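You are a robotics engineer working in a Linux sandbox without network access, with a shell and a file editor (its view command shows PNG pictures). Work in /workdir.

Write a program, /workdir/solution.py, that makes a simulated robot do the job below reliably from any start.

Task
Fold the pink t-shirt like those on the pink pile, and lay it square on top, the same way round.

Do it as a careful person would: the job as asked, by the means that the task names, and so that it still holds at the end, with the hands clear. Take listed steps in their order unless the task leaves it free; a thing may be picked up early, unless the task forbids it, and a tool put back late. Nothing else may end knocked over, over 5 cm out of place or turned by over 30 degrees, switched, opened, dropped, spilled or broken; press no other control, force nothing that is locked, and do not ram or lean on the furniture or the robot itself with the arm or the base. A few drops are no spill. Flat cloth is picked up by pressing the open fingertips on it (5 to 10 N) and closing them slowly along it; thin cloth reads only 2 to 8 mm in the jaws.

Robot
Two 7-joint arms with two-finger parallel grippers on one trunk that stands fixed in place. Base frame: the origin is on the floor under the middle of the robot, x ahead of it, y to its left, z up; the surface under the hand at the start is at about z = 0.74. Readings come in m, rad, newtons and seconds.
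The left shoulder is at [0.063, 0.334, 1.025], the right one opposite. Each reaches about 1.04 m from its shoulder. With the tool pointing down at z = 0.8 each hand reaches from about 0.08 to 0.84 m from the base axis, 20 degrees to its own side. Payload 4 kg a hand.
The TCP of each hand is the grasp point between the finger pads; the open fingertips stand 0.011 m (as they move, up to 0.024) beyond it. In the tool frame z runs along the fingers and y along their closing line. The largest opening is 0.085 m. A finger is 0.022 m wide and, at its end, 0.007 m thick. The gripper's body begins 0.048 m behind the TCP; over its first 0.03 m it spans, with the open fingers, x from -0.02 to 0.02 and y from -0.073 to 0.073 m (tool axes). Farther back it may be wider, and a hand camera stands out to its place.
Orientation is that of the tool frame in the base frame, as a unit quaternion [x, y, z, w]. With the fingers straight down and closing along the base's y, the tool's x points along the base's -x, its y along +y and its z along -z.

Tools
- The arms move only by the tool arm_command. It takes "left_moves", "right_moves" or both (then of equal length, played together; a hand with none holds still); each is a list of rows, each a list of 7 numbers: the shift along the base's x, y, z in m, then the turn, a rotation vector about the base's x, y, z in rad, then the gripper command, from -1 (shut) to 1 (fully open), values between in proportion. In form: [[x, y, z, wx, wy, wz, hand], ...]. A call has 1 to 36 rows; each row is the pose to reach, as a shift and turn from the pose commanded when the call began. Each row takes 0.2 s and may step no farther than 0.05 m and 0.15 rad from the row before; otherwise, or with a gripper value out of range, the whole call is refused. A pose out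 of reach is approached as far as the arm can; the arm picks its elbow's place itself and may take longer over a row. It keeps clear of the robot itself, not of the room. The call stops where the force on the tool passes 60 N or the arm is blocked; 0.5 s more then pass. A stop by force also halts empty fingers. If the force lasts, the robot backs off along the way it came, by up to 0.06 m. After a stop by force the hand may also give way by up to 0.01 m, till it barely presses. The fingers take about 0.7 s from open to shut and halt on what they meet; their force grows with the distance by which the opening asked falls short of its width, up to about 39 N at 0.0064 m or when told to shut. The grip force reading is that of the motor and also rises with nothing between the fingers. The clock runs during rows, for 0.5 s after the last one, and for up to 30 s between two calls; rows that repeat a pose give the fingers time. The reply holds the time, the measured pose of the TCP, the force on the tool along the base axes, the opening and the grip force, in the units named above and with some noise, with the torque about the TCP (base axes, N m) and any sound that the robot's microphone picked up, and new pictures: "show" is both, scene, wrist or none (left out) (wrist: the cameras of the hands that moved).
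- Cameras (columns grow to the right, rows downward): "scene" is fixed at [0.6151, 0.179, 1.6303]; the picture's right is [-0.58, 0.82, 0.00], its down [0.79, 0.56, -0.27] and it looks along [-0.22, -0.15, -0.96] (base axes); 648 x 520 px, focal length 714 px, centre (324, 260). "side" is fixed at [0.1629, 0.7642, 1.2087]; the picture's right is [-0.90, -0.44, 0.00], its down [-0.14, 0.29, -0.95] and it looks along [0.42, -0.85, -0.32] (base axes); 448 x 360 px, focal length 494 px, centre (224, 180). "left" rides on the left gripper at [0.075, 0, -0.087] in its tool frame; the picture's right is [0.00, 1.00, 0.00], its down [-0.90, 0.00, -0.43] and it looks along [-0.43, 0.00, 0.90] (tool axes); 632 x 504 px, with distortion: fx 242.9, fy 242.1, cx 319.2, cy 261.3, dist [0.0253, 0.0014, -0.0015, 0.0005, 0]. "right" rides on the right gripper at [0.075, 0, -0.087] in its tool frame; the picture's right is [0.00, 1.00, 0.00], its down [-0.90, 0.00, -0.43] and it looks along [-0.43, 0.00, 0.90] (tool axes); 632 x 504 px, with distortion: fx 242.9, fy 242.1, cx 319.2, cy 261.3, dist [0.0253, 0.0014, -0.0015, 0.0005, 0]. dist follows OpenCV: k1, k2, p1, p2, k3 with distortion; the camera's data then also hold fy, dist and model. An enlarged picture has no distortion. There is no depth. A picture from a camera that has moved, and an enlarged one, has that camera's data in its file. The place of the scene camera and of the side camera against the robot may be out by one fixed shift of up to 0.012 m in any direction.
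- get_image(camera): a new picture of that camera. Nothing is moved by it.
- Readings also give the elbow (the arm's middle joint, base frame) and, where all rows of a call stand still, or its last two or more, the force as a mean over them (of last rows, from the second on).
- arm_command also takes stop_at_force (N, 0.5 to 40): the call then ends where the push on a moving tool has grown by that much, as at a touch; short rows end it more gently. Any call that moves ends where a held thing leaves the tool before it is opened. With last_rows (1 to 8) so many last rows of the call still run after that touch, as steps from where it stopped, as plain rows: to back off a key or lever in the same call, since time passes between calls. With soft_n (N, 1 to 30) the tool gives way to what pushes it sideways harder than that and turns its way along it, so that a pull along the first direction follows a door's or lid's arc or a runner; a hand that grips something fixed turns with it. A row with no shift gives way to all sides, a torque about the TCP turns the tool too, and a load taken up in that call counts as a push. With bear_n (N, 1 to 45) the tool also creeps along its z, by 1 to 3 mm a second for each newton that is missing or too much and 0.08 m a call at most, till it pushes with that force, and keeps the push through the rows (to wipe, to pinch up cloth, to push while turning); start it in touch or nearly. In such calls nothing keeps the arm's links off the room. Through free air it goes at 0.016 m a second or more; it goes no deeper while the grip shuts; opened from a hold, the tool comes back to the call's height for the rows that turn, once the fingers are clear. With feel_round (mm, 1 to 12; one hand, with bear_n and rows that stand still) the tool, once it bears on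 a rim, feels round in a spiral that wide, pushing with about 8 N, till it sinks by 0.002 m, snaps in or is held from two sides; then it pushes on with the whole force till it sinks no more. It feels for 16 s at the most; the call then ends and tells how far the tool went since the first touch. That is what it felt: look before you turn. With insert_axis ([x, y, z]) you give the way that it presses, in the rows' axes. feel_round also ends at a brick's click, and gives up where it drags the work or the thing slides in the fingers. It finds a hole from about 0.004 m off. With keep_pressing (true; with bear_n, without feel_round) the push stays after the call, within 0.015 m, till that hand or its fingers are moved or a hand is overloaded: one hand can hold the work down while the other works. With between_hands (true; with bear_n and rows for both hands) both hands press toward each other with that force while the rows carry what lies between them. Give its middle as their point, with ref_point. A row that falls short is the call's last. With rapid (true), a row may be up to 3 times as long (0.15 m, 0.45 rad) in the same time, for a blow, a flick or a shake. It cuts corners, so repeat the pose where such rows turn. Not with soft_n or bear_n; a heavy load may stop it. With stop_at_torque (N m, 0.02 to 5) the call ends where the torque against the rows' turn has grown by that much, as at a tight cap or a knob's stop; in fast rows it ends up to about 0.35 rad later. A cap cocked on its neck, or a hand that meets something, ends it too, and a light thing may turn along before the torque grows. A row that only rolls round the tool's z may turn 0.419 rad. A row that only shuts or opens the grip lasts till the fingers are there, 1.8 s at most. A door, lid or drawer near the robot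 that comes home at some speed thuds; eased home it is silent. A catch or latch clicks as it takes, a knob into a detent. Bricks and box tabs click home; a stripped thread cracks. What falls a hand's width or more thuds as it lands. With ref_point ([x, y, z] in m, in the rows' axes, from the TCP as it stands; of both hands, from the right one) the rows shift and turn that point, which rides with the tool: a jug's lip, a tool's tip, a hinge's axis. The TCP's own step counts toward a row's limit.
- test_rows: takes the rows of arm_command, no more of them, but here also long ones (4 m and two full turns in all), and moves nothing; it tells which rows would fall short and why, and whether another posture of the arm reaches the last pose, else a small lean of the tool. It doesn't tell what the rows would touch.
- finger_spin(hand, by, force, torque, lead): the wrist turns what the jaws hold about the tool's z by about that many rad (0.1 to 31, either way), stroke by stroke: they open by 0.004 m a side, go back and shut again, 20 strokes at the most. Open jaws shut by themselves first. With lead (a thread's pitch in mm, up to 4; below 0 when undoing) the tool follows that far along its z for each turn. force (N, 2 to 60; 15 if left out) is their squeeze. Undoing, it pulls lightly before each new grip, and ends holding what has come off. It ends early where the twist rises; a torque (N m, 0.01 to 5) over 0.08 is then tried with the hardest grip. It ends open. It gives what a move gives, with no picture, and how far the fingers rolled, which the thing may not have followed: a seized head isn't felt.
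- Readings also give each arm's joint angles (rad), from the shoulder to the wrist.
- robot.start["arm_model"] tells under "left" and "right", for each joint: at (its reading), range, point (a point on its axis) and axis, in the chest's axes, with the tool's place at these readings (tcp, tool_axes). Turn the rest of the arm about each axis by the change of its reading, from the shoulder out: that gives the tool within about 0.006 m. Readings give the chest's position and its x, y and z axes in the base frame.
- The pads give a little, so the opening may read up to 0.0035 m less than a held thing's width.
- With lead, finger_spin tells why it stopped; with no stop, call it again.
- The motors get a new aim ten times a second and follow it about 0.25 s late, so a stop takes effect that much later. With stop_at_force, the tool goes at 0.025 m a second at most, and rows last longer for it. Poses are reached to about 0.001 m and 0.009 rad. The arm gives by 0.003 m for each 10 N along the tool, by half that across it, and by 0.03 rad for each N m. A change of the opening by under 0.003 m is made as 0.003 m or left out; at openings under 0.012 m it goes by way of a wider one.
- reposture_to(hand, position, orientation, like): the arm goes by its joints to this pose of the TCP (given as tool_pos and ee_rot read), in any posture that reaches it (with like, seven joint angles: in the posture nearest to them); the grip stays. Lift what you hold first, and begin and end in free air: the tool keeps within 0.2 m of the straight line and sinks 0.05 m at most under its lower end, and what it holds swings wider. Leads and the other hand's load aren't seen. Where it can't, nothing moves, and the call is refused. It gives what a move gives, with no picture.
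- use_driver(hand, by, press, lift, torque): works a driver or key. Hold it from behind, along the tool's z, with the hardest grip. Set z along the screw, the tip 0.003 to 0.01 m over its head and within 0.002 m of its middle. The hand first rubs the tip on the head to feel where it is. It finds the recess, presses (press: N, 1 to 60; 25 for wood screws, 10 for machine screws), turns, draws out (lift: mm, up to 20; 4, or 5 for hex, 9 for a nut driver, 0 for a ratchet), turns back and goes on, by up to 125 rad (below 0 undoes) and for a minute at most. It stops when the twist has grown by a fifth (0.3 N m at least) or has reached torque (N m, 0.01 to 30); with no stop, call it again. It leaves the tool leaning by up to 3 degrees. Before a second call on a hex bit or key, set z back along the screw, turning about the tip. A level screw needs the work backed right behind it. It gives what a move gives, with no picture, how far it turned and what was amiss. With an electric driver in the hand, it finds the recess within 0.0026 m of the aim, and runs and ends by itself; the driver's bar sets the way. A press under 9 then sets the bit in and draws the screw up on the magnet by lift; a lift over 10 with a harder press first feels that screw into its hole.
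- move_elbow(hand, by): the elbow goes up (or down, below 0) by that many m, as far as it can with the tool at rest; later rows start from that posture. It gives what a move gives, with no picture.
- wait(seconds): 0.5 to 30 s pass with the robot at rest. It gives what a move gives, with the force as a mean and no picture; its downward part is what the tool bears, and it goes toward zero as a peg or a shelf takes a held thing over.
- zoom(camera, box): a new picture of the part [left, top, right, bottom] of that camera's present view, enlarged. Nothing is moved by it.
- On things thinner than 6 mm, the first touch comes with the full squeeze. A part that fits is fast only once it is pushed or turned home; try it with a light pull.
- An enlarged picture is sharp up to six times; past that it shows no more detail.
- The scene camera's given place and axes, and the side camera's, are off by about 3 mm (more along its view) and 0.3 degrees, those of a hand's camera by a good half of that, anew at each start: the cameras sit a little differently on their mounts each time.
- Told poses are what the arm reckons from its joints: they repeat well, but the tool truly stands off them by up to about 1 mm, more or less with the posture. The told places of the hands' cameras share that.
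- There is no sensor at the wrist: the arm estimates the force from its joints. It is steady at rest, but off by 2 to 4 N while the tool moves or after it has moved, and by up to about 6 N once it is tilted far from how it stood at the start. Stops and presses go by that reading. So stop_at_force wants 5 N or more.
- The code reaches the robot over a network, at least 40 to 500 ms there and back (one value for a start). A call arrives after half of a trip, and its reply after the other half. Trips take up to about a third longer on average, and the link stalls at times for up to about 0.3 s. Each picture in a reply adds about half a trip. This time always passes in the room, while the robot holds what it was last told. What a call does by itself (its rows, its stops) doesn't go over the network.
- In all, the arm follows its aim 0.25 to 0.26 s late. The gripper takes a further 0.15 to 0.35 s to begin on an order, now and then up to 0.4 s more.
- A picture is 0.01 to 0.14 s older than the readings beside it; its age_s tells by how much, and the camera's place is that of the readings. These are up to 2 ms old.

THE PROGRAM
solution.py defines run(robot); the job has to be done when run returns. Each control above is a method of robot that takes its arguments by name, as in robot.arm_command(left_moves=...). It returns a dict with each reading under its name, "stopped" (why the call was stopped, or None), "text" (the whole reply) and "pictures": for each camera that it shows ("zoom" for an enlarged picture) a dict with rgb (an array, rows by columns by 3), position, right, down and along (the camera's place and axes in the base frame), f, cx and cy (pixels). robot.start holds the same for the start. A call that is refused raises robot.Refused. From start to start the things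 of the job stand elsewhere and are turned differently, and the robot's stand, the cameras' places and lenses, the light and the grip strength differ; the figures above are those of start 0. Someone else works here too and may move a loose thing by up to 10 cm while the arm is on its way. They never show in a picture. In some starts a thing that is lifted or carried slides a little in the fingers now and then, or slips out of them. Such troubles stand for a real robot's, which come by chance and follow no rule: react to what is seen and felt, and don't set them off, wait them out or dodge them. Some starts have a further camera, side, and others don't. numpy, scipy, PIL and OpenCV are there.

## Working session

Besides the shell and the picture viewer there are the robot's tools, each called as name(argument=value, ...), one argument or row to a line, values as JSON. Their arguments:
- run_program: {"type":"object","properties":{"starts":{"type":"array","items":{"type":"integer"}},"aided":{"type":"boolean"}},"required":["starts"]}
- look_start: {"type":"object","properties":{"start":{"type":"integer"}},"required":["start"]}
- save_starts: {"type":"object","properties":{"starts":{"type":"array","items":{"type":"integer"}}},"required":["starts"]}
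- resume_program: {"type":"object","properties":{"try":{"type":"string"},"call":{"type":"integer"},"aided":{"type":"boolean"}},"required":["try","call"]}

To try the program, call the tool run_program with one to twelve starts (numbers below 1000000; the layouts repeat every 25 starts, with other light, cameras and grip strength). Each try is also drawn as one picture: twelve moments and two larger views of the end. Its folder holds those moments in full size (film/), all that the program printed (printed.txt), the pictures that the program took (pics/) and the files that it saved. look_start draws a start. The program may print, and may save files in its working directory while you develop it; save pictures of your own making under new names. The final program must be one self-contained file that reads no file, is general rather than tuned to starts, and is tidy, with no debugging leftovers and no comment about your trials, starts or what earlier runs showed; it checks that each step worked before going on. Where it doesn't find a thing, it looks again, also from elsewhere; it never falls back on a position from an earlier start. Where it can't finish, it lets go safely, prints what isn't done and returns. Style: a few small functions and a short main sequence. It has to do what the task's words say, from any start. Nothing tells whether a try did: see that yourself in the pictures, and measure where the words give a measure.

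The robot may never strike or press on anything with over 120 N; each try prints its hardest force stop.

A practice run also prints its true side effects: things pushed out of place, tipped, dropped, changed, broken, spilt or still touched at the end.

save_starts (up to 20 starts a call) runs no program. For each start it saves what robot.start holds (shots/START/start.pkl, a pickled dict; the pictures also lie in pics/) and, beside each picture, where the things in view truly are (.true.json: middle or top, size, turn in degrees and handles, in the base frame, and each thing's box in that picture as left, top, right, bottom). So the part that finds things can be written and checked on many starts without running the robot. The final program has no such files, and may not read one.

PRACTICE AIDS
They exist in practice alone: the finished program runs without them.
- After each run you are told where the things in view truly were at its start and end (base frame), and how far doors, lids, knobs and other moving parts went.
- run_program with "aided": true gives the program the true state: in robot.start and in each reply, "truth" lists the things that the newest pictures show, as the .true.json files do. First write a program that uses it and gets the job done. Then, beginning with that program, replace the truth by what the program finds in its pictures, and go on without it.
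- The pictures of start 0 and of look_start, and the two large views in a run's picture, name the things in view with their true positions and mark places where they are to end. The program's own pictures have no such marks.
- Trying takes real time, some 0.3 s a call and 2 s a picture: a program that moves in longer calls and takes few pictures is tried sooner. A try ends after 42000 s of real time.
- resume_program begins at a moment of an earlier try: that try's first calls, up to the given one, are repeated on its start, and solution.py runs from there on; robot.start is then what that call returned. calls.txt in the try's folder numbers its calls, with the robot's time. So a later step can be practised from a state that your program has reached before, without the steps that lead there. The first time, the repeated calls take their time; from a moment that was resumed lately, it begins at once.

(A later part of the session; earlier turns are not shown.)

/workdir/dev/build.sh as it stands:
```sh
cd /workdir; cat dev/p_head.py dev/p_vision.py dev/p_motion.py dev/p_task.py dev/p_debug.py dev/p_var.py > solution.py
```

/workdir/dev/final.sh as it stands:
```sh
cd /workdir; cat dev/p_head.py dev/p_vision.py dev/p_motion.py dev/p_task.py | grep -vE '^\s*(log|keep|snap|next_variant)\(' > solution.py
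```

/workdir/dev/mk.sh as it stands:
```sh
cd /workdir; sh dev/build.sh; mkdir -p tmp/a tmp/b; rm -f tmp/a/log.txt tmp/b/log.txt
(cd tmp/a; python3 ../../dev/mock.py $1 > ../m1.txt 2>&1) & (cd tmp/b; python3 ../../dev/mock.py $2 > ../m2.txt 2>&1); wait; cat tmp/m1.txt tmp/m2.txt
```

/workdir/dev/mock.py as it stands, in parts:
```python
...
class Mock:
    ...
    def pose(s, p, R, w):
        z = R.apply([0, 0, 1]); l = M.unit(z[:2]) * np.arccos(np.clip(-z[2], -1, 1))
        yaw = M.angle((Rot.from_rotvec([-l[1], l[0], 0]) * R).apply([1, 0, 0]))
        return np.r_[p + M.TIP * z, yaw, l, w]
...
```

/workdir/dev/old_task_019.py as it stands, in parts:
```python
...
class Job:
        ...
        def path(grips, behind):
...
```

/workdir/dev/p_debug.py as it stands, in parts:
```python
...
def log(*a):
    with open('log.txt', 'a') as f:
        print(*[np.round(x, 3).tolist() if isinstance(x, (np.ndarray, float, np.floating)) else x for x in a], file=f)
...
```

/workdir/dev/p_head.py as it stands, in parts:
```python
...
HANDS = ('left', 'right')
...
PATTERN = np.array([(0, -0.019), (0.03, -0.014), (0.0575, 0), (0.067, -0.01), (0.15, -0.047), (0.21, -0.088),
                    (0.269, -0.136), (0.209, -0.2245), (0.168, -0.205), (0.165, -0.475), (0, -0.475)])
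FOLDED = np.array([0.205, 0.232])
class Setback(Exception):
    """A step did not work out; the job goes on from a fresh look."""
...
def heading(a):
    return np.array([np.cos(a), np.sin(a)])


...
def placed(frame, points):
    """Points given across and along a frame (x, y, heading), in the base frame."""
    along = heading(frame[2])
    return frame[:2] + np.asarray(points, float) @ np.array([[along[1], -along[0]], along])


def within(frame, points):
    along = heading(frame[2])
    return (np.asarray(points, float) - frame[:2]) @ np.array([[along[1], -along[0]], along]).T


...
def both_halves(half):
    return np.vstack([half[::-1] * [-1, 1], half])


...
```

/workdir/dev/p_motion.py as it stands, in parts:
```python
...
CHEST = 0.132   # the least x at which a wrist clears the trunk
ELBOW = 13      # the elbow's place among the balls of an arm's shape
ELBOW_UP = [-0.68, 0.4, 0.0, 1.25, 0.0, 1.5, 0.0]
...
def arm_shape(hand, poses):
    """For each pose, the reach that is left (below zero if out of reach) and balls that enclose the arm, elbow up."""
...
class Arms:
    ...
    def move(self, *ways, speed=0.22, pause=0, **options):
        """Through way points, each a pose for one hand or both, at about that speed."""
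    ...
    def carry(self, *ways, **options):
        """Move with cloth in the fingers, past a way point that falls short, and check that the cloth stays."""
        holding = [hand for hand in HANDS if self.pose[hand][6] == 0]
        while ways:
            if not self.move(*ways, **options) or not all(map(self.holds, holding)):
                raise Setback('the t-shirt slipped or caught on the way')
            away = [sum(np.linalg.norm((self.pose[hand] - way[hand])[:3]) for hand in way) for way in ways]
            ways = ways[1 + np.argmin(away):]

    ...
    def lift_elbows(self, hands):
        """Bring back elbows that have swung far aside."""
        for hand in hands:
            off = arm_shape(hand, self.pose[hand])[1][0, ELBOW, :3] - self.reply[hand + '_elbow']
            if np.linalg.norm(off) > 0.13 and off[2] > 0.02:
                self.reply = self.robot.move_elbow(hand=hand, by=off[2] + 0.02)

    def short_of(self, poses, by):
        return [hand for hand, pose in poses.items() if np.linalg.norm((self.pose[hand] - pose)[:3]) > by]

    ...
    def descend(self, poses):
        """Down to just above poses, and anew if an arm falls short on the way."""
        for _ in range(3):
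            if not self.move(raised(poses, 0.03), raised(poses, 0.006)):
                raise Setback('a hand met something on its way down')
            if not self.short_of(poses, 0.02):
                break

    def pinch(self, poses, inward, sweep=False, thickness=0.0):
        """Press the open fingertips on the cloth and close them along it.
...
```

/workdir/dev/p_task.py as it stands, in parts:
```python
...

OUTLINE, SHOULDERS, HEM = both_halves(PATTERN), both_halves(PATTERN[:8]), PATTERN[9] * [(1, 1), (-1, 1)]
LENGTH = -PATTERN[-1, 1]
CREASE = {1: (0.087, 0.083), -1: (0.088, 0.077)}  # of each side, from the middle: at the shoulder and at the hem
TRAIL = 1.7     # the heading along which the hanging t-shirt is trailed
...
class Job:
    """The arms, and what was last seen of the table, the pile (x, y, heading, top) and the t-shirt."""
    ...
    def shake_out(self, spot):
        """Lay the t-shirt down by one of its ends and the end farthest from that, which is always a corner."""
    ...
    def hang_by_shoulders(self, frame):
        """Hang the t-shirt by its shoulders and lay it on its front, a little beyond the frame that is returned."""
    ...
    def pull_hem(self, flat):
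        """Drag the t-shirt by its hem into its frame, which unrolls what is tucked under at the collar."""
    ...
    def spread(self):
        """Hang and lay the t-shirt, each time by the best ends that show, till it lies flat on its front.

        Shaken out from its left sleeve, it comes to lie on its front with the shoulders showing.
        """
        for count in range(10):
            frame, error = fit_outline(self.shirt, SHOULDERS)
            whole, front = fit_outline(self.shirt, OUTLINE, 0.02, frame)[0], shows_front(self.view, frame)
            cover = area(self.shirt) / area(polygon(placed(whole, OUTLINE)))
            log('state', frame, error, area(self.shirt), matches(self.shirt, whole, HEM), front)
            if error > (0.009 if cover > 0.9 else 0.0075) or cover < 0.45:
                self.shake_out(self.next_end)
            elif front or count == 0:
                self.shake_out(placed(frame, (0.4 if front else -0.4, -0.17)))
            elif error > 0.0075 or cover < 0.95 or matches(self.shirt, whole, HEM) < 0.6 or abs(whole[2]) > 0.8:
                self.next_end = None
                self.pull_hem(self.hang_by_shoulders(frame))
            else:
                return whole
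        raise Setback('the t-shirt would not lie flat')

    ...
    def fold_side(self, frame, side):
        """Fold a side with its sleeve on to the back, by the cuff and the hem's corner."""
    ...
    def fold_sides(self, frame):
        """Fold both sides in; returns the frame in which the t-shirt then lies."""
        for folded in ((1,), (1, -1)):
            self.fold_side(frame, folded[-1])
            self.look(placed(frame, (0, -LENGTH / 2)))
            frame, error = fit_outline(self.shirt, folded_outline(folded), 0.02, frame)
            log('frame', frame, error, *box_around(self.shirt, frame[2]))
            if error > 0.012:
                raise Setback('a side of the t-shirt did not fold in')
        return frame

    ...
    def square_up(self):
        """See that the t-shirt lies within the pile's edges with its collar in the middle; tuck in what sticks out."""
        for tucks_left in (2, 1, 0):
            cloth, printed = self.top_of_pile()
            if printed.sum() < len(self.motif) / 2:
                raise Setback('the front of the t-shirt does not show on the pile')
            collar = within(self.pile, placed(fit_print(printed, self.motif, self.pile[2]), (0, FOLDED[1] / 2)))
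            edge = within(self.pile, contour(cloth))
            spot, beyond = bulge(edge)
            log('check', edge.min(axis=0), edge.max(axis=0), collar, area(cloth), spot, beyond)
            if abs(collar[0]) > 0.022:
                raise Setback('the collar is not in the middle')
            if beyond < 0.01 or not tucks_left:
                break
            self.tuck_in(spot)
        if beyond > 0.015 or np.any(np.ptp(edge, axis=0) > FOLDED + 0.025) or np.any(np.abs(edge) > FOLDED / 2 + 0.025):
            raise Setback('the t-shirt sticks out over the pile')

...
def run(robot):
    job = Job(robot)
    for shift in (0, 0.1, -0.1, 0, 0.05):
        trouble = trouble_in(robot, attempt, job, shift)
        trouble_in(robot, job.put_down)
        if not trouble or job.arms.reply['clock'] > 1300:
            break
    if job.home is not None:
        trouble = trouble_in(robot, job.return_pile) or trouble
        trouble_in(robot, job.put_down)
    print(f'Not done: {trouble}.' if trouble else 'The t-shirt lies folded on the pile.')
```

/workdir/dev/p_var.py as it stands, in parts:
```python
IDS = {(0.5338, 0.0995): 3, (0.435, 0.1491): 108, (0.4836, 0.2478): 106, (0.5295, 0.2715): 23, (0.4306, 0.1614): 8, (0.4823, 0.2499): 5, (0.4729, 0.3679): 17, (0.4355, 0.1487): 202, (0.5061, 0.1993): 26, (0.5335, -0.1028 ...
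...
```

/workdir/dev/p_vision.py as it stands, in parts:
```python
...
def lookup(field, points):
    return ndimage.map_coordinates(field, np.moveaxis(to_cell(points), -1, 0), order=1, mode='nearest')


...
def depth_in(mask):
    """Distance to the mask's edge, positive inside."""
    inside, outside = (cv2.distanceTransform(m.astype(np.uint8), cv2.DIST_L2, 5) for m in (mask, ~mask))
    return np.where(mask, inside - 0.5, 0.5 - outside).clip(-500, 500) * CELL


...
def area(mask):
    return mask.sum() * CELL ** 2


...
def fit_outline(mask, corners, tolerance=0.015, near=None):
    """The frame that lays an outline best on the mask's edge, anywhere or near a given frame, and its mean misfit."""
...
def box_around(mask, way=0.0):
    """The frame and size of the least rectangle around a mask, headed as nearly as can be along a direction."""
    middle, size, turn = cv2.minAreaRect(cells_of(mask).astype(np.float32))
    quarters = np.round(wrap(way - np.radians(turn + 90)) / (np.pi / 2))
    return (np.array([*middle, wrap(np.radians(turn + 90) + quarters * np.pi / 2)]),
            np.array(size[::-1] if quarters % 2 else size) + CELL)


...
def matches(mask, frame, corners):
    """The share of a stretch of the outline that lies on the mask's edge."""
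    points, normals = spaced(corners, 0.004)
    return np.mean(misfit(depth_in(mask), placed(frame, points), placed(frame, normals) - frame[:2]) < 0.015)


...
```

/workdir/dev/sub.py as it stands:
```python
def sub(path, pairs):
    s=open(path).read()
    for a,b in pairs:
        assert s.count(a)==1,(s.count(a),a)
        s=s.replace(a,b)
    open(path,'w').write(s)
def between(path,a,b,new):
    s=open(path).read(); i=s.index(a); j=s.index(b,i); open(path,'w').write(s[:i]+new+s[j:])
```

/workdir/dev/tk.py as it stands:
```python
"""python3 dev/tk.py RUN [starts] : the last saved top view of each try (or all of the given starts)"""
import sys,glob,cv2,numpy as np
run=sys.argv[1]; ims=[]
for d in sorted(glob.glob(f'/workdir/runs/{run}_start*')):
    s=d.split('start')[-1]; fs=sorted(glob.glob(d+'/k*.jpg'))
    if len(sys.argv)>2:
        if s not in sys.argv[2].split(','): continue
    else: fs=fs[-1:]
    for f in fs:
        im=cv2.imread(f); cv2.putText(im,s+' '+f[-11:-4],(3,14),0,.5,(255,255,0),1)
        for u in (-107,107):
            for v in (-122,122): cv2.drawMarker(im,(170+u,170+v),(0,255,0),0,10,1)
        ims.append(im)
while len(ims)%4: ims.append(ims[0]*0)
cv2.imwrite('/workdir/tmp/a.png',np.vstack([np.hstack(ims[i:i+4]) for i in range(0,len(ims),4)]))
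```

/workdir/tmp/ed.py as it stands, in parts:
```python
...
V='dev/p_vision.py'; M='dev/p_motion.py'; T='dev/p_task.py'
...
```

View /workdir/tmp/a.png

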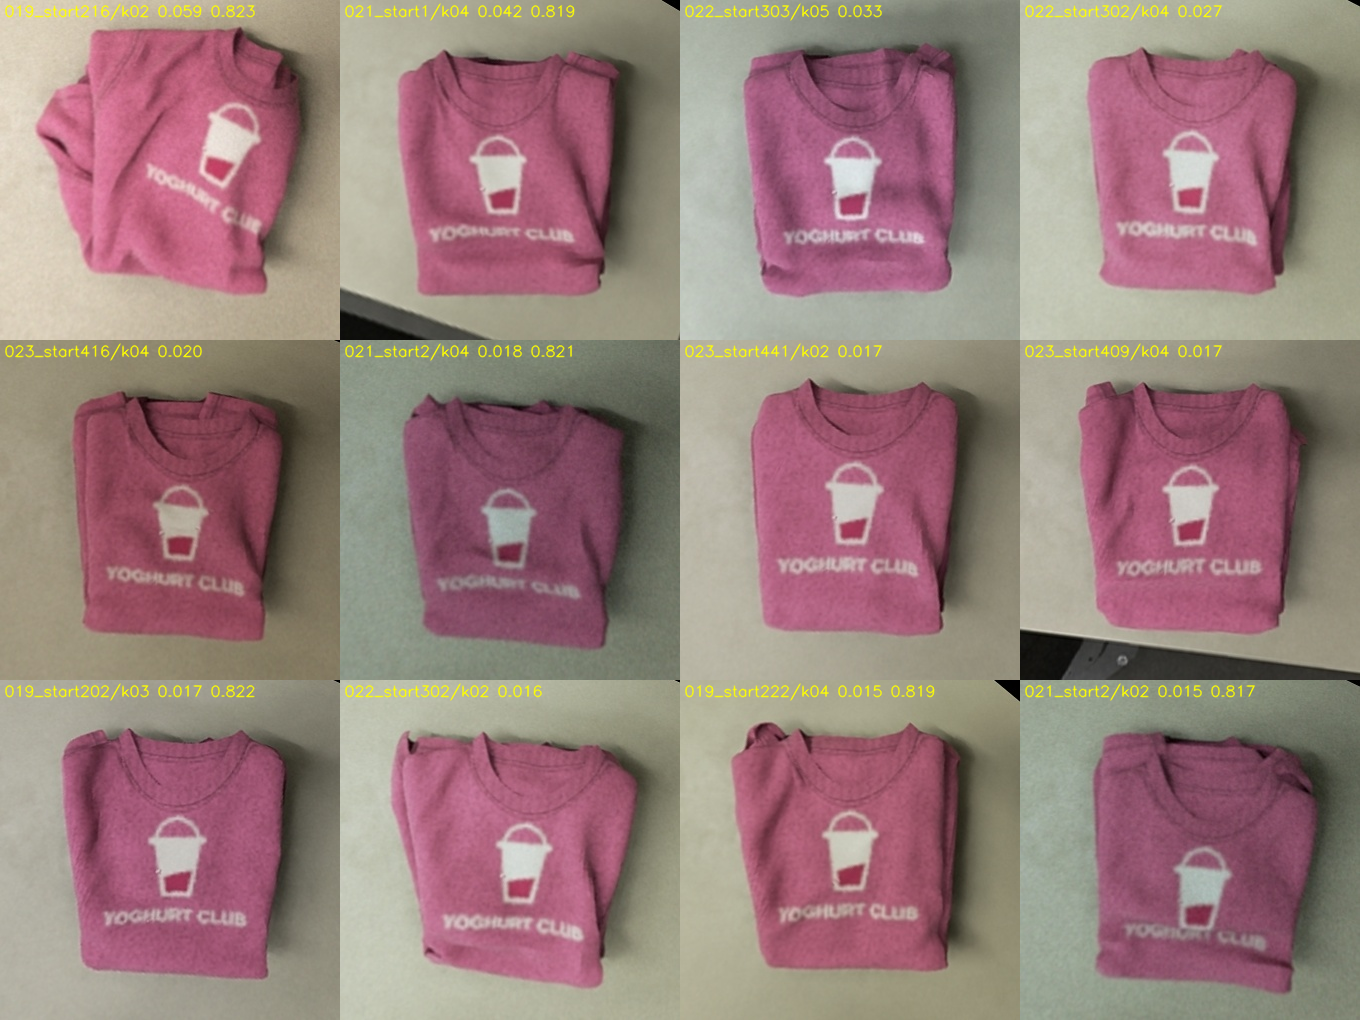

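```bash
cd /workdir && cp dev/p_task.py dev/old_task_023.py && cp dev/p_motion.py dev/old_motion_023.py && python3 - <<'E'
import sys; sys.path.insert(0,'dev')
from sub import sub
sub('dev/p_motion.py',[
("ELBOW = 13      # the elbow's place among the balls of an arm's shape","WRIST, ELBOW = 8, 13    # their places among the balls of an arm's shape"),
('''        """Bring back elbows that have swung far aside."""
        for hand in hands:
            off = arm_shape(hand, self.pose[hand])[1][0, ELBOW, :3] - self.reply[hand + '_elbow']
            if np.linalg.norm(off) > 0.13 and off[2] > 0.02:
''','''        """Bring back elbows that have swung aside; less of that is allowed while the forearms are near each other."""
        balls = {hand: arm_shape(hand, self.pose[hand])[1][0, :, :3] for hand in HANDS}
        left, right = (np.linspace(self.reply[hand + '_elbow'], balls[hand][WRIST], 8) for hand in HANDS)
        allowed = 0.06 if np.linalg.norm(left[:, None] - right, axis=2).min() < 0.16 else 0.13
        for hand in hands:
            off = balls[hand][ELBOW] - self.reply[hand + '_elbow']
            if np.linalg.norm(off) > allowed and off[2] > 0.02:
'''),
('''            if not self.short_of(poses, 0.02):
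                break
''','''            if not self.short_of(poses, 0.02):
                break
            self.lift_elbows(poses)
'''),
('''            if not self.move(*ways, **options) or not all(map(self.holds, holding)):
                raise Setback('the t-shirt slipped or caught on the way')
''','''            if not self.move(*ways, **options):
                raise Setback('a move with the t-shirt was cut short: ' + self.reply['stopped'])
            if not all(map(self.holds, holding)):
                raise Setback('the t-shirt slipped out of the fingers')
'''),
])
sub('dev/p_task.py',[
('''OUTLINE, SHOULDERS, HEM = both_halves(PATTERN), both_halves(PATTERN[:8]), PATTERN[9] * [(1, 1), (-1, 1)]
''','''OUTLINE, SHOULDERS, HEM = both_halves(PATTERN), both_halves(PATTERN[:8]), PATTERN[9] * [(1, 1), (-1, 1)]
COLLAR, SLEEVES = both_halves(np.vstack([PATTERN[:4], (0.08, -0.016)])), [(-0.21, -0.11), (0.21, -0.11)]
'''),
('''        Shaken out from its left sleeve, it comes to lie on its front with the shoulders showing.
        """
        for count in range(10):
''','''        Shaken out from its left sleeve, it comes to lie on its front with the shoulders showing. A sleeve that is
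        folded away drops out when the t-shirt hangs by the other.
        """
        hangs_left = 0
        for count in range(10):
'''),
('''            log('state', frame, error, area(self.shirt), matches(self.shirt, whole, HEM), front)
            if error > (0.009 if cover > 0.9 else 0.0075) or cover < 0.45:
                self.shake_out(self.next_end)
            elif front or count == 0:
                self.shake_out(placed(frame, (0.4 if front else -0.4, -0.17)))
            elif error > 0.0075 or cover < 0.95 or matches(self.shirt, whole, HEM) < 0.6 or abs(whole[2]) > 0.8:
                self.next_end = None
                self.pull_hem(self.hang_by_shoulders(frame))
            else:
                return whole
''','''            flat = error < 0.0075 and cover > 0.95 and matches(self.shirt, whole, HEM) > 0.6 and abs(whole[2]) < 0.8
            heaped = error > (0.009 if cover > 0.9 else 0.0075) or cover < 0.45
            folded_away = lookup(depth_in(self.shirt), placed(frame, SLEEVES)) < -0.018
            log('state', frame, error, area(self.shirt), matches(self.shirt, whole, HEM), front, folded_away * 1)
            if flat and count and not front:
                return whole
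            if heaped or front or folded_away.any() or not hangs_left:
                sleeve = placed(frame, (0.4 if front or folded_away[0] else -0.4, -0.17))
                self.shake_out(self.next_end if heaped else sleeve)
                hangs_left = 2
            else:
                self.next_end, hangs_left = None, hangs_left - 1
                self.pull_hem(self.hang_by_shoulders(frame))
'''),
('''        """Fold both sides in; returns the frame in which the t-shirt then lies."""
        for folded in ((1,), (1, -1)):
            self.fold_side(frame, folded[-1])
''','''        """Fold both sides in, the second no nearer the collar than is due; returns the t-shirt's new frame."""
        collar = 0
        for folded in ((1,), (1, -1)):
            self.fold_side(np.array([*placed(frame, (min(0, collar), 0)), frame[2]]), folded[-1])
'''),
('''            log('frame', frame, error, *box_around(self.shirt, frame[2]))
''','''            collar = max(-0.015, within(frame, fit_outline(self.shirt, COLLAR, 0.02, frame)[0][:2])[0])
            log('frame', frame, error, *box_around(self.shirt, frame[2]), collar)
'''),
("self.pile[2]), (0, FOLDED[1] / 2)))","self.pile[2]), (0, 0.07)))"),
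("if abs(collar[0]) > 0.022:","if abs(collar[0]) > 0.02:"),
("for shift in (0, 0.1, -0.1, 0, 0.05):","for shift in (0, 0.1, -0.1) * 3:"),
])
E
sh dev/mk.sh "2 21" "19 8" | grep -v q7; cat dev/p_var_faults.py | cut -c1-200
```

```text
== start 2
The t-shirt lies folded on the pile.
   pile err [0.19 0.24] clock 162 stage 8 pics 23 cpu 46
== start 21
   !! stage 1 t 45.2 slack -0.017 gap 0.175 [0.33 0.09 1.19] [ 0.33 -0.29  1.19]
   !! stage 1 t 49.0 slack -0.009 gap 0.177 [0.75 0.09 0.75] [ 0.75 -0.29  0.75]
   pushed [0.02541985 0.20845583]
   pushed [-0.0251542  -0.20868874]
The t-shirt lies folded on the pile.
   pile err [-0.02 -0.18] clock 197 stage 8 pics 26 cpu 46
== start 19
   !! stage 0 t 16.6 slack -0.01 gap 0.289 [0.52 0.67 0.87] [0.49 0.15 1.14]
   !! stage 4 t 85.8 slack 0.025 gap 0.008 [0.64 0.53 0.83] [0.34 0.45 0.83]
The t-shirt lies folded on the pile.
   pile err [0.1  0.46] clock 171 stage 8 pics 24 cpu 46
== start 8
The t-shirt lies folded on the pile.
   pile err [0.22 0.27] clock 170 stage 8 pics 25 cpu 47
IDS = {(0.5338, 0.0995): 3, (0.435, 0.1491): 108, (0.4836, 0.2478): 106, (0.5295, 0.2715): 23, (0.4306, 0.1614): 8, (0.4823, 0.2499): 5, (0.4729, 0.3679): 17, (0.4355, 0.1487): 202, (0.5061, 0.1993): 
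REPEAT = 1
import sys as _sys, collections as _c
B = ('left', 'right')
FAULTS = {
 0: dict(slip=('trail', 1, 2, ('left',)), early=(0.07, -0.07)),
 1: dict(slip=('hang_and_lay', 3, 3, ('right',)), early=(-0.03, 0.09)),
 2: dict(slip=('fold', 1, 2, ('left',))),
 3: dict(slip=('fold', 3, 2, B)),
 5: dict(slip=('swing_round', 1, 3, ('right',))),
 7: dict(slip=('carry', 1, 6, ('left',))),
 8: dict(slip=('carry', 1, 6, B)),
 11: dict(slip=('carry', 2, 2, B)),
 12: dict(late=(0, 0.08)),
 13: dict(late=(0.06, -0.03)),
 14: dict(heap=(0.07, 0.07), packet=(0.04, 0.03)),
 21: dict(slip=('carry', 2, 1, ('right',))),
}
def variant(k, n):
    return dict(FAULTS.get(k, {}))
_count = _c.Counter()
_carry = Arms.carry
def _faulty_carry(self, *ways, **options):
    name = _sys._getframe(1).f_code.co_name; _count[name] += 1
    if 'slip' in V and V['slip'][:2] == (name, _count[name]):
        _, _, upto, hands = V.pop('slip'); log('FAULT slip', name, hands)
        _carry(self, *ways[:upto], **options)
        self.move({h: shifted(self.pose[h], opening=0.04) for h in hands}, pause=3)
        self.move({h: shifted(self.pose[h], 0.02 * UP) for h in hands}, {h: shifted(self.pose[h], 0.02 * UP, 0) for h in hands}, pause=3)
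        raise Setback('the t-shirt slipped or caught on the way')
    _carry(self, *ways, **options)
Arms.carry = _faulty_carry
_measure, _find, _end, _stack = Job.measure_pile, Job.find_pile, Job.end_of_shirt, Job.stack
def _m(self, pictures):
    _measure(self, pictures)
    if 'early' in V: self.pile[:2] += V.pop('early'); log('FAULT early')
def _f(self):
    _find(self)
    if 'late' in V and _sys._getframe(1).f_code.co_name == 'stack': self.pile[:2] += V.pop('late'); log('FAULT late')
def _e(self, spot):
    tip, way = _end(self, spot)
    if 'heap' in V: tip = tip + V.pop('heap'); log('FAULT heap')
    return tip, way
def _s(self, packet, spots):
    if 'packet' in V: packet = packet + (*V.pop('packet'), 0); log('FAULT packet')
    _stack(self, packet, spots)
Job.measure_pile, Job.find_pile, Job.end_of_shirt, Job.stack = _m, _f, _e, _s
```

```bash
cd /workdir && head -2 dev/p_var_plain.py > dev/p_var.py && cat >> dev/p_var.py <<'E'
def variant(k, n):
    return {13: dict(deep=0.055), 7: dict(deep=0.065), 14: dict(deep=0.075), 5: dict(deep=0.085)}.get(k, {})
_end = Job.end_of_shirt
def _e(self, spot):
    tip, way = _end(self, spot)
    if 'deep' in V: tip = tip - V.pop('deep') * heading(way); log('FAULT deep')
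    return tip, way
Job.end_of_shirt = _e
E
sh dev/build.sh; python3 -c "import solution as M; print([k for k in M.IDS.values() if k in (13,7,14,5)])"
```

```text
[5, 13, 14, 7]
```

run_program(
  starts=[427,416,302,314,424,409,419,410,13,7,14,5],
  aided=true,
)

```text
start 427: the program ran to its end; ended at 275 s after 110 calls; force stops 0; side effects: none; picture: runs/024_start427/film.png
truly, at the start (base frame, m): pink t-shirt middle [0.589, 0.007, 0.766], its own corners (two of the hem, then the upper outer ends) [[0.542, 0.022, 0.742], [0.597, -0.005, 0.767], [0.489, 0.083, 0.742], [0.571, -0.079, 0.741]], the middle of its top edge [0.655, 0.115, 0.743], 20% lying open; folded pink t-shirt middle [0.613, -0.384, 0.771], turned -69.0 degrees; folded pink t-shirt middle [0.621, -0.372, 0.75], turned -72.0 degrees
truly, at the end (base frame, m): pink t-shirt middle [0.608, -0.389, 0.794], its own corners (two of the hem, then the upper outer ends) [[0.72, -0.29, 0.784], [0.751, -0.436, 0.784], [0.629, -0.323, 0.791], [0.644, -0.436, 0.794]], the middle of its top edge [0.712, -0.352, 0.79], 26% lying open
The t-shirt lies folded on the pile.

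start 416: the program ran to its end; ended at 258 s after 110 calls; force stops 0; side effects: none; picture: runs/024_start416/film.png
truly, at the start (base frame, m): pink t-shirt middle [0.493, 0.054, 0.766], its own corners (two of the hem, then the upper outer ends) [[0.443, 0.055, 0.742], [0.504, 0.044, 0.767], [0.376, 0.1, 0.742], [0.499, -0.034, 0.741]], the middle of its top edge [0.527, 0.175, 0.743], 20% lying open; folded pink t-shirt middle [0.533, -0.358, 0.771], turned -69.0 degrees; folded pink t-shirt middle [0.542, -0.346, 0.75], turned -71.0 degrees
truly, at the end (base frame, m): pink t-shirt middle [0.524, -0.368, 0.796], its own corners (two of the hem, then the upper outer ends) [[0.622, -0.269, 0.787], [0.651, -0.36, 0.787], [0.53, -0.302, 0.796], [0.577, -0.414, 0.798]], the middle of its top edge [0.639, -0.338, 0.787], 25% lying open; folded pink t-shirt middle [0.533, -0.358, 0.771], turned -69.0 degrees
The t-shirt lies folded on the pile.

start 302: the program ran to its end; ended at 276 s after 116 calls; force stops 0; side effects: none; picture: runs/024_start302/film.png
truly, at the start (base frame, m): pink t-shirt middle [0.589, 0.007, 0.766], its own corners (two of the hem, then the upper outer ends) [[0.542, 0.022, 0.742], [0.597, -0.005, 0.767], [0.489, 0.083, 0.742], [0.571, -0.079, 0.741]], the middle of its top edge [0.655, 0.115, 0.743], 20% lying open; folded pink t-shirt middle [0.613, -0.384, 0.771], turned -69.0 degrees; folded pink t-shirt middle [0.621, -0.372, 0.75], turned -72.0 degrees
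truly, at the end (base frame, m): pink t-shirt middle [0.612, -0.39, 0.795], its own corners (two of the hem, then the upper outer ends) [[0.715, -0.294, 0.785], [0.754, -0.409, 0.786], [0.641, -0.329, 0.793], [0.654, -0.429, 0.794]], the middle of its top edge [0.72, -0.359, 0.788], 26% lying open
The t-shirt lies folded on the pile.

start 314: the program ran to its end; ended at 287 s after 110 calls; force stops 0; side effects: none; picture: runs/024_start314/film.png
truly, at the start (base frame, m): pink t-shirt middle [0.564, 0.124, 0.766], its own corners (two of the hem, then the upper outer ends) [[0.517, 0.139, 0.742], [0.572, 0.112, 0.767], [0.464, 0.201, 0.742], [0.545, 0.038, 0.741]], the middle of its top edge [0.631, 0.231, 0.743], 20% lying open; folded pink t-shirt middle [0.579, -0.215, 0.771], turned -107.0 degrees; folded pink t-shirt middle [0.589, -0.215, 0.75], turned -110.0 degrees
truly, at the end (base frame, m): pink t-shirt middle [0.577, -0.218, 0.796], its own corners (two of the hem, then the upper outer ends) [[0.7, -0.218, 0.786], [0.668, -0.304, 0.791], [0.636, -0.178, 0.792], [0.599, -0.276, 0.795]], the middle of its top edge [0.694, -0.247, 0.785], 25% lying open
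The t-shirt lies folded on the pile.

start 424: the program ran to its end; ended at 265 s after 114 calls; force stops 0; side effects: none; picture: runs/024_start424/film.png
truly, at the start (base frame, m): pink t-shirt middle [0.613, 0.024, 0.766], its own corners (two of the hem, then the upper outer ends) [[0.579, 0.06, 0.742], [0.614, 0.009, 0.767], [0.564, 0.139, 0.742], [0.555, -0.042, 0.741]], the middle of its top edge [0.724, 0.084, 0.743], 20% lying open; folded pink t-shirt middle [0.556, -0.338, 0.771], turned -90.0 degrees; folded pink t-shirt middle [0.565, -0.335, 0.75], turned -93.0 degrees
truly, at the end (base frame, m): pink t-shirt middle [0.562, -0.343, 0.794], its own corners (two of the hem, then the upper outer ends) [[0.7, -0.25, 0.771], [0.677, -0.411, 0.786], [0.6, -0.31, 0.786], [0.614, -0.374, 0.791]], the middle of its top edge [0.671, -0.342, 0.79], 27% lying open
The t-shirt lies folded on the pile.

start 409: the program ran to its end; ended at 284 s after 116 calls; force stops 0; side effects: none; picture: runs/024_start409/film.png
truly, at the start (base frame, m): pink t-shirt middle [0.489, 0.052, 0.766], its own corners (two of the hem, then the upper outer ends) [[0.456, 0.09, 0.742], [0.489, 0.037, 0.767], [0.443, 0.17, 0.742], [0.428, -0.011, 0.741]], the middle of its top edge [0.601, 0.109, 0.743], 20% lying open; folded pink t-shirt middle [0.5, -0.332, 0.771], turned -81.0 degrees; folded pink t-shirt middle [0.511, -0.32, 0.75], turned -83.0 degrees
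truly, at the end (base frame, m): pink t-shirt middle [0.503, -0.33, 0.795], its own corners (two of the hem, then the upper outer ends) [[0.603, -0.247, 0.785], [0.612, -0.393, 0.786], [0.56, -0.286, 0.791], [0.563, -0.37, 0.802]], the middle of its top edge [0.62, -0.297, 0.776], 27% lying open; folded pink t-shirt middle [0.5, -0.332, 0.771], turned -81.0 degrees
The t-shirt lies folded on the pile.

start 419: the program ran to its end; ended at 294 s after 110 calls; force stops 0; side effects: none; picture: runs/024_start419/film.png
truly, at the start (base frame, m): pink t-shirt middle [0.519, 0.141, 0.766], its own corners (two of the hem, then the upper outer ends) [[0.484, 0.176, 0.742], [0.52, 0.126, 0.767], [0.466, 0.255, 0.742], [0.462, 0.073, 0.741]], the middle of its top edge [0.628, 0.204, 0.743], 20% lying open; folded pink t-shirt middle [0.521, -0.155, 0.771], turned -81.0 degrees; folded pink t-shirt middle [0.533, -0.143, 0.75], turned -84.0 degrees
truly, at the end (base frame, m): pink t-shirt middle [0.525, -0.159, 0.797], its own corners (two of the hem, then the upper outer ends) [[0.634, -0.106, 0.784], [0.628, -0.181, 0.793], [0.589, -0.12, 0.796], [0.57, -0.198, 0.805]], the middle of its top edge [0.641, -0.135, 0.781], 26% lying open
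The t-shirt lies folded on the pile.

start 410: the program ran to its end; ended at 295 s after 121 calls; force stops 0; side effects: none; picture: runs/024_start410/film.png
truly, at the start (base frame, m): pink t-shirt middle [0.473, 0.129, 0.766], its own corners (two of the hem, then the upper outer ends) [[0.432, 0.158, 0.742], [0.477, 0.114, 0.767], [0.402, 0.233, 0.742], [0.428, 0.053, 0.741]], the middle of its top edge [0.569, 0.21, 0.743], 20% lying open; folded pink t-shirt middle [0.449, -0.21, 0.771], turned -76.0 degrees; folded pink t-shirt middle [0.459, -0.197, 0.75], turned -78.0 degrees
truly, at the end (base frame, m): pink t-shirt middle [0.444, -0.212, 0.795], its own corners (two of the hem, then the upper outer ends) [[0.549, -0.122, 0.789], [0.566, -0.241, 0.789], [0.484, -0.14, 0.801], [0.49, -0.26, 0.794]], the middle of its top edge [0.564, -0.203, 0.784], 26% lying open
The t-shirt lies folded on the pile.

start 13: the program ran to its end; ended at 285 s after 107 calls; force stops 0; side effects: none; picture: runs/024_start13/film.png
truly, at the start (base frame, m): pink t-shirt middle [0.498, 0.027, 0.766], its own corners (two of the hem, then the upper outer ends) [[0.457, 0.054, 0.742], [0.503, 0.012, 0.767], [0.423, 0.127, 0.742], [0.457, -0.051, 0.741]], the middle of its top edge [0.591, 0.112, 0.743], 20% lying open; folded pink t-shirt middle [0.534, -0.262, 0.771], turned -99.0 degrees; folded pink t-shirt middle [0.543, -0.266, 0.75], turned -101.0 degrees
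truly, at the end (base frame, m): pink t-shirt middle [0.526, -0.253, 0.795], its own corners (two of the hem, then the upper outer ends) [[0.636, -0.231, 0.792], [0.645, -0.313, 0.786], [0.575, -0.21, 0.793], [0.528, -0.29, 0.796]], the middle of its top edge [0.639, -0.271, 0.786], 25% lying open
The t-shirt lies folded on the pile.

start 7: the program ran to its end; ended at 294 s after 109 calls; force stops 0; side effects: none; picture: runs/024_start7/film.png
truly, at the start (base frame, m): pink t-shirt middle [0.409, 0.217, 0.766], its own corners (two of the hem, then the upper outer ends) [[0.364, 0.24, 0.742], [0.415, 0.203, 0.767], [0.323, 0.309, 0.742], [0.376, 0.135, 0.741]], the middle of its top edge [0.492, 0.311, 0.743], 20% lying open; folded pink t-shirt middle [0.453, -0.207, 0.771], turned -106.0 degrees; folded pink t-shirt middle [0.463, -0.207, 0.75], turned -108.0 degrees
truly, at the end (base frame, m): pink t-shirt middle [0.447, -0.202, 0.795], its own corners (two of the hem, then the upper outer ends) [[0.561, -0.197, 0.789], [0.551, -0.284, 0.789], [0.5, -0.158, 0.791], [0.495, -0.23, 0.793]], the middle of its top edge [0.558, -0.233, 0.786], 25% lying open
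The t-shirt lies folded on the pile.

start 14: the program ran to its end; ended at 316 s after 121 calls; force stops 0; side effects: none; picture: runs/024_start14/film.png
truly, at the start (base frame, m): pink t-shirt middle [0.564, 0.124, 0.766], its own corners (two of the hem, then the upper outer ends) [[0.517, 0.139, 0.742], [0.572, 0.112, 0.767], [0.464, 0.201, 0.742], [0.545, 0.038, 0.741]], the middle of its top edge [0.631, 0.231, 0.743], 20% lying open; folded pink t-shirt middle [0.579, -0.215, 0.771], turned -107.0 degrees; folded pink t-shirt middle [0.589, -0.215, 0.75], turned -110.0 degrees
truly, at the end (base frame, m): pink t-shirt middle [0.572, -0.207, 0.796], its own corners (two of the hem, then the upper outer ends) [[0.694, -0.217, 0.788], [0.681, -0.281, 0.788], [0.621, -0.167, 0.79], [0.6, -0.222, 0.796]], the middle of its top edge [0.681, -0.235, 0.791], 25% lying open
The t-shirt lies folded on the pile.

start 5: the program ran to its end; ended at 355 s after 143 calls; force stops 0; side effects: none; picture: runs/024_start5/film.png
truly, at the start (base frame, m): pink t-shirt middle [0.615, -0.017, 0.766], its own corners (two of the hem, then the upper outer ends) [[0.572, 0.008, 0.742], [0.62, -0.031, 0.767], [0.535, 0.081, 0.742], [0.577, -0.096, 0.741]], the middle of its top edge [0.704, 0.072, 0.743], 20% lying open; folded pink t-shirt middle [0.653, -0.251, 0.771], turned -102.0 degrees; folded pink t-shirt middle [0.663, -0.254, 0.75], turned -105.0 degrees
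truly, at the end (base frame, m): pink t-shirt middle [0.653, -0.248, 0.795], its own corners (two of the hem, then the upper outer ends) [[0.791, -0.188, 0.806], [0.768, -0.312, 0.788], [0.701, -0.202, 0.792], [0.665, -0.311, 0.795]], the middle of its top edge [0.759, -0.282, 0.79], 27% lying open
The t-shirt lies folded on the pile.
```

```bash
cd /workdir; cp dev/p_var_plain.py dev/p_var.py; for d in runs/024_*; do echo ${d#*start} elbows $(grep -c move_elbow $d/log.txt) notes $(grep -c NOTE $d/log.txt) $(grep -E '^(check|again)' $d/log.txt | cut -c1-95 | tr '\n' ';'); done; for s in 14 5; do grep -E '^(state|FAULT|middle)' runs/024_start$s/log.txt; done; cd dev; python3 near.py 024; python3 tk.py 024
```

```text
13 elbows 4 notes 0 check [-0.111, -0.126] [0.098, 0.12] [-0.008, 0.083] 0.046 [-0.109, 0.056] 0.009;
14 elbows 8 notes 2 again ('left', 0.0);check [-0.101, -0.124] [0.098, 0.118] [-0.007, 0.071] 0.045 [-0.1, 0.043] 0.003;
302 elbows 8 notes 0 check [-0.107, -0.121] [0.112, 0.123] [0.001, 0.076] 0.046 [-0.105, 0.082] 0.013;check [-0.098, -0.122] [0.114, 0.122] [0.004, 0.076] 0.045 [0.112, 0.075] 0.013;check [-0.098, -0.123] [0.11, 0.123] [0.004, 0.076] 0.045 [0.108, 0.07] 0.009;
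314 elbows 6 notes 1 check [-0.101, -0.122] [0.104, 0.131] [-0.003, 0.086] 0.047 [0.102, 0.076] 0.008;
409 elbows 7 notes 0 check [-0.123, -0.123] [0.106, 0.13] [-0.019, 0.092] 0.05 [-0.121, 0.08] 0.015;check [-0.113, -0.123] [0.106, 0.13] [-0.018, 0.091] 0.049 [-0.11, 0.055] 0.007;
410 elbows 5 notes 2 again ('left', 0.0037);check [-0.116, -0.127] [0.101, 0.127] [0.002, 0.085] 0.049 [-0.114, 0.076] 0.012;check [-0.102, -0.128] [0.109, 0.126] [0.013, 0.082] 0.048 [-0.1, 0.051] 0.005;
416 elbows 6 notes 0 check [-0.098, -0.13] [0.11, 0.115] [0.013, 0.073] 0.045 [0.109, 0.052] 0.011;check [-0.099, -0.13] [0.103, 0.115] [0.012, 0.072] 0.044 [-0.097, 0.059] 0.007;
419 elbows 4 notes 0 check [-0.103, -0.121] [0.114, 0.129] [-0.002, 0.093] 0.047 [0.113, 0.072] 0.011;check [-0.103, -0.121] [0.109, 0.131] [-0.003, 0.092] 0.047 [-0.101, 0.066] 0.007;
424 elbows 6 notes 1 check [-0.114, -0.119] [0.116, 0.139] [-0.007, 0.08] 0.048 [-0.114, 0.075] 0.012;check [-0.108, -0.119] [0.116, 0.135] [-0.006, 0.08] 0.048 [-0.106, 0.069] 0.008;
427 elbows 6 notes 0 check [-0.104, -0.124] [0.115, 0.127] [-0.003, 0.07] 0.047 [0.114, 0.068] 0.011;check [-0.104, -0.123] [0.107, 0.127] [-0.003, 0.069] 0.046 [-0.102, 0.09] 0.009;
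5 elbows 5 notes 3 again ('left', 0.0033);check [-0.122, -0.119] [0.105, 0.124] [0.0, 0.08] 0.047 [-0.12, 0.077] 0.017;check [-0.107, -0.118] [0.106, 0.124] [0.003, 0.079] 0.046 [0.104, 0.071] 0.009;
7 elbows 4 notes 1 check [-0.106, -0.13] [0.099, 0.124] [-0.008, 0.079] 0.046 [-0.104, 0.052] 0.007;
state [0.532, -0.063, -2.577] 0.011 0.036 0.0 False [1, 0]
FAULT deep
middle [0.58, 0.18] tip [0.546, 0.156] 2.815 -0.065
state [0.575, 0.097, -0.792] 0.006 0.102 0.0 False [0, 0]
state [0.796, 0.199, -0.004] 0.006 0.172 1.0 False [0, 0]
state [0.419, 0.039, 2.196] 0.011 0.033 0.0 False [1, 0]
FAULT deep
middle [0.6, 0.16] tip [0.608, 0.004] 2.479 0.271
state [0.616, 0.137, -0.606] 0.007 0.093 0.0 False [0, 0]
state [0.825, 0.097, -0.191] 0.008 0.169 1.0 False [0, 0]
state [0.844, 0.178, 0.031] 0.006 0.174 1.0 False [0, 0]
/024_start13 {'side': 0.115, 'swing': 0.121} 
/024_start14 {'side': 0.104} 
024_start302 {'side': 0.163, 'frame': 0.168, 'packet': 0.125} 
024_start314 {'side': 0.102, 'swing': 0.15} 
024_start409 {'side': 0.123, 'frame': 0.138, 'packet': 0.149} 
024_start410 {'side': 0.081} 
024_start416 {'side': 0.131, 'packet': 0.137} 
024_start419 {'side': 0.09} 
024_start424 {'side': 0.119, 'packet': 0.103} 
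024_start427 {'side': 0.161, 'frame': 0.147, 'packet': 0.121} 
s/024_start5 {'side': 0.114, 'frame': 0.156} 
s/024_start7 {'side': 0.112, 'swing': 0.122, 'packet': 0.145} 
```

View /workdir/tmp/a.png

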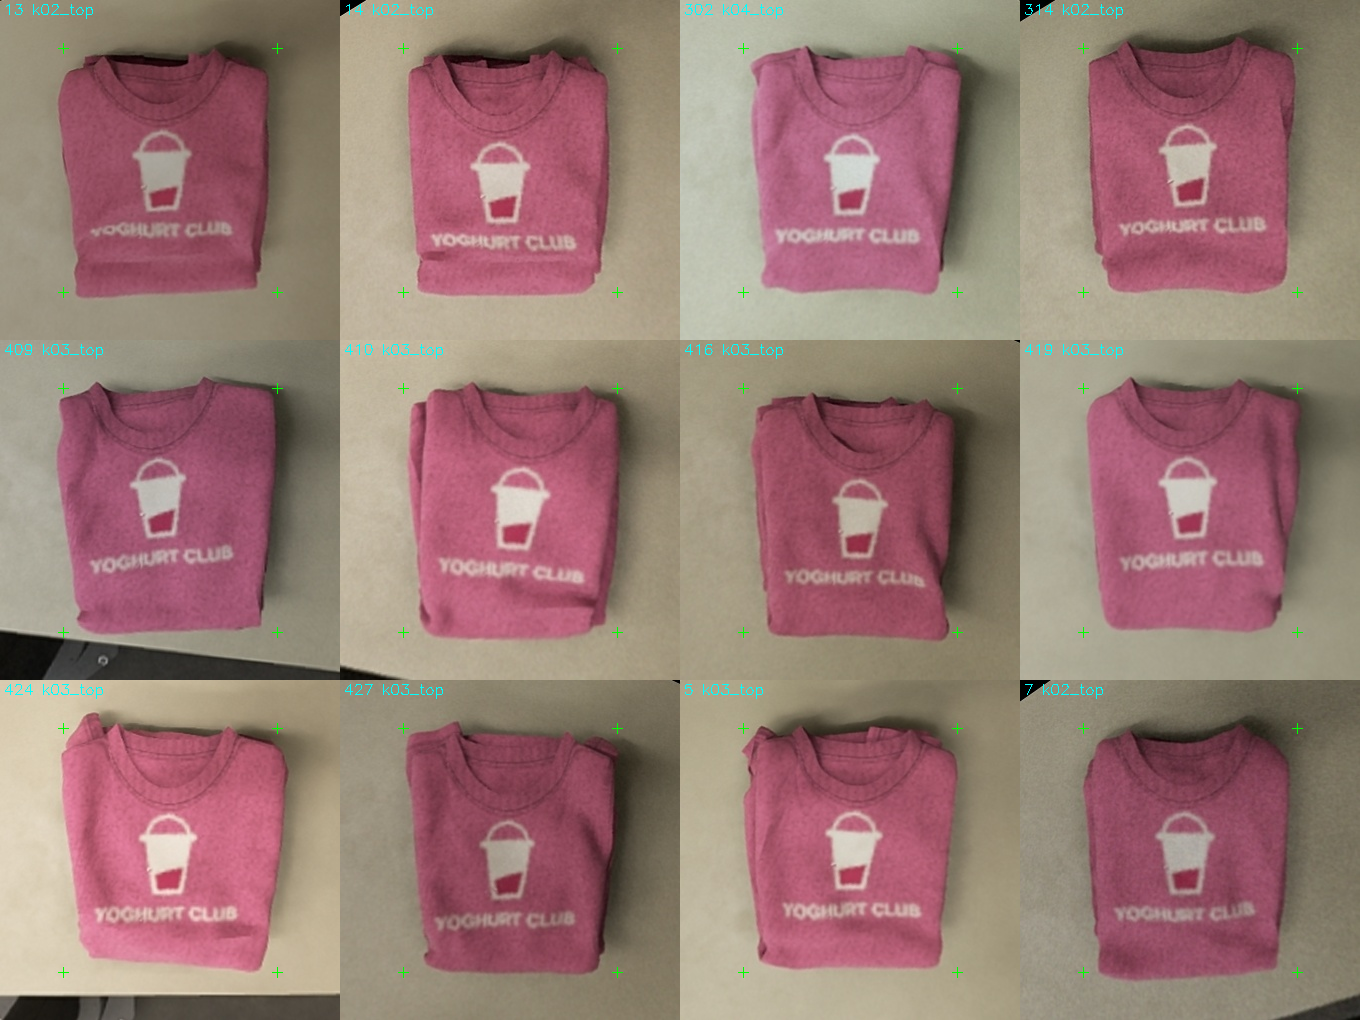

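```bash
cd /workdir && sh dev/build.sh; grep -B3 -m1 'state \[0.573, 0.26' runs/023_start427/log.txt | cut -c1-100; sed -n '262,275p' runs/023_start427/calls.txt | cut -c1-100; grep NOTE runs/024_*/log.txt | sed -E 's/real=.*NOTE/ NOTE/' | cut -c1-260
```

```text
#261 move_elbow {'hand': 'right', 'by': np.float64(0.09574437433577997)}
#262 get_image {'camera': 'left'}
#263 get_image {'camera': 'right'}
state [0.573, 0.26, 0.931] 0.006 0.097 0.159 False
262 614.3 s get_image
263 614.6 s get_image
264 617.1 s arm_command
265 618.2 s arm_command
266 621.7 s arm_command
267 623.2 s arm_command
268 624.3 s arm_command
269 627.8 s arm_command
270 630.2 s arm_command
271 630.4 s get_image
272 630.7 s get_image
273 632.9 s arm_command
274 633.1 s get_image
275 633.4 s get_image
runs/024_start14/log.txt:#94 t=252.5  NOTE left hand out of reach, approached as far as the arm can: row 9 (row 9: joint 6, 7 at its end (1 is at the shoulder); short by 0.022 m and 0.122 rad)
runs/024_start14/log.txt:#96 t=255.0  NOTE left hand out of reach, approached as far as the arm can: row 1 (row 1: joint 6, 7 at its end (1 is at the shoulder); short by 0.01 m and 0.052 rad)
runs/024_start314/log.txt:#89 t=235.8  NOTE left hand out of reach, approached as far as the arm can: row 4 (row 4: the arm would meet the other arm; short by 0.028 m and 0.0 rad)
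runs/024_start410/log.txt:#83 t=196.0  NOTE left hand out of reach, approached as far as the arm can: row 9 (row 9: joint 6, 7 at its end (1 is at the shoulder); short by 0.021 m and 0.105 rad)
runs/024_start410/log.txt:#85 t=198.4  NOTE left hand out of reach, approached as far as the arm can: row 1 (row 1: joint 6, 7 at its end (1 is at the shoulder); short by 0.01 m and 0.052 rad)
runs/024_start424/log.txt:#94 t=216.6  NOTE left hand out of reach, approached as far as the arm can: row 2 (row 2: the arm would meet the other arm; short by 0.009 m and 0.0 rad)
runs/024_start5/log.txt:#84 t=176.6  NOTE right hand out of reach, approached as far as the arm can: row 2 (row 2: the arm would meet the other arm; short by 0.042 m and 0.0 rad)
runs/024_start5/log.txt:#106 t=255.8  NOTE left hand out of reach, approached as far as the arm can: row 10 (row 10: joint 6, 7 at its end (1 is at the shoulder); short by 0.011 m and 0.07 rad)
runs/024_start5/log.txt:#108 t=258.7  NOTE left hand out of reach, approached as far as the arm can: row 1 (row 1: joint 6, 7 at its end (1 is at the shoulder); short by 0.018 m and 0.105 rad)
runs/024_start7/log.txt:#64 t=146.1  NOTE right hand out of reach, approached as far as the arm can: row 2 (row 2: the arm would meet the other arm; short by 0.033 m and 0.0 rad)
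```

resume_program(
  try="023_start427",
  call=263,
)

```text
start 427: the program ran to its end; ended at 953 s after 134 calls; force stops 0; side effects: none; picture: runs/025_start427/film.png
truly, at the start (base frame, m): pink t-shirt middle [0.589, 0.007, 0.766], its own corners (two of the hem, then the upper outer ends) [[0.542, 0.022, 0.742], [0.597, -0.005, 0.767], [0.489, 0.083, 0.742], [0.571, -0.079, 0.741]], the middle of its top edge [0.655, 0.115, 0.743], 20% lying open; folded pink t-shirt middle [0.613, -0.384, 0.771], turned -69.0 degrees; folded pink t-shirt middle [0.621, -0.372, 0.75], turned -72.0 degrees
truly, at the end (base frame, m): pink t-shirt middle [0.605, -0.38, 0.794], its own corners (two of the hem, then the upper outer ends) [[0.715, -0.272, 0.78], [0.759, -0.406, 0.793], [0.613, -0.312, 0.791], [0.642, -0.39, 0.792]], the middle of its top edge [0.697, -0.339, 0.791], 28% lying open; folded pink t-shirt middle [0.613, -0.385, 0.771], turned -70.0 degrees
The t-shirt lies folded on the pile.
```

```bash
cd /workdir; grep -E '^(state|middle|check|setback|grip|again|tuck)' runs/025_start427/log.txt | cut -c1-140; cd dev; python3 st.py 025 427 0:6; cp ../tmp/a.png ../tmp/b.png; python3 tk.py 025 427; python3 -c "
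import cv2,numpy as np
a,b=cv2.imread('../tmp/b.png'),cv2.imread('../tmp/a.png'); b=np.pad(b,((0,0),(0,a.shape[1]-b.shape[1]),(0,0))); cv2.imwrite('../tmp/a.png',np.vstack([a,b]))"
```

```text
state [0.564, 0.266, 0.955] 0.006 0.095 0.146 False [1, 0]
middle [0.58, 0.04] tip [0.687, 0.007] -0.581 -1.0
state [0.644, 0.201, 0.68] 0.005 0.126 0.061 True [0, 0]
middle [0.58, 0.04] tip [0.694, -0.083] -0.93 -1.0
state [0.658, 0.211, 0.636] 0.005 0.114 0.134 False [0, 0]
state [0.852, 0.085, -0.053] 0.005 0.18 1.0 False [0, 0]
again ('left', 0.0032)
grip 0.006 0.004 [0.224, 0.78, 0.179] [0.225, 0.393, 0.093]
check [-0.122, -0.126] [0.106, 0.131] [-0.02, 0.059] 0.05 [-0.12, 0.052] 0.012
tuck [-0.12, 0.052]
check [-0.111, -0.125] [0.108, 0.131] [-0.016, 0.058] 0.05 [0.105, 0.083] 0.008
```

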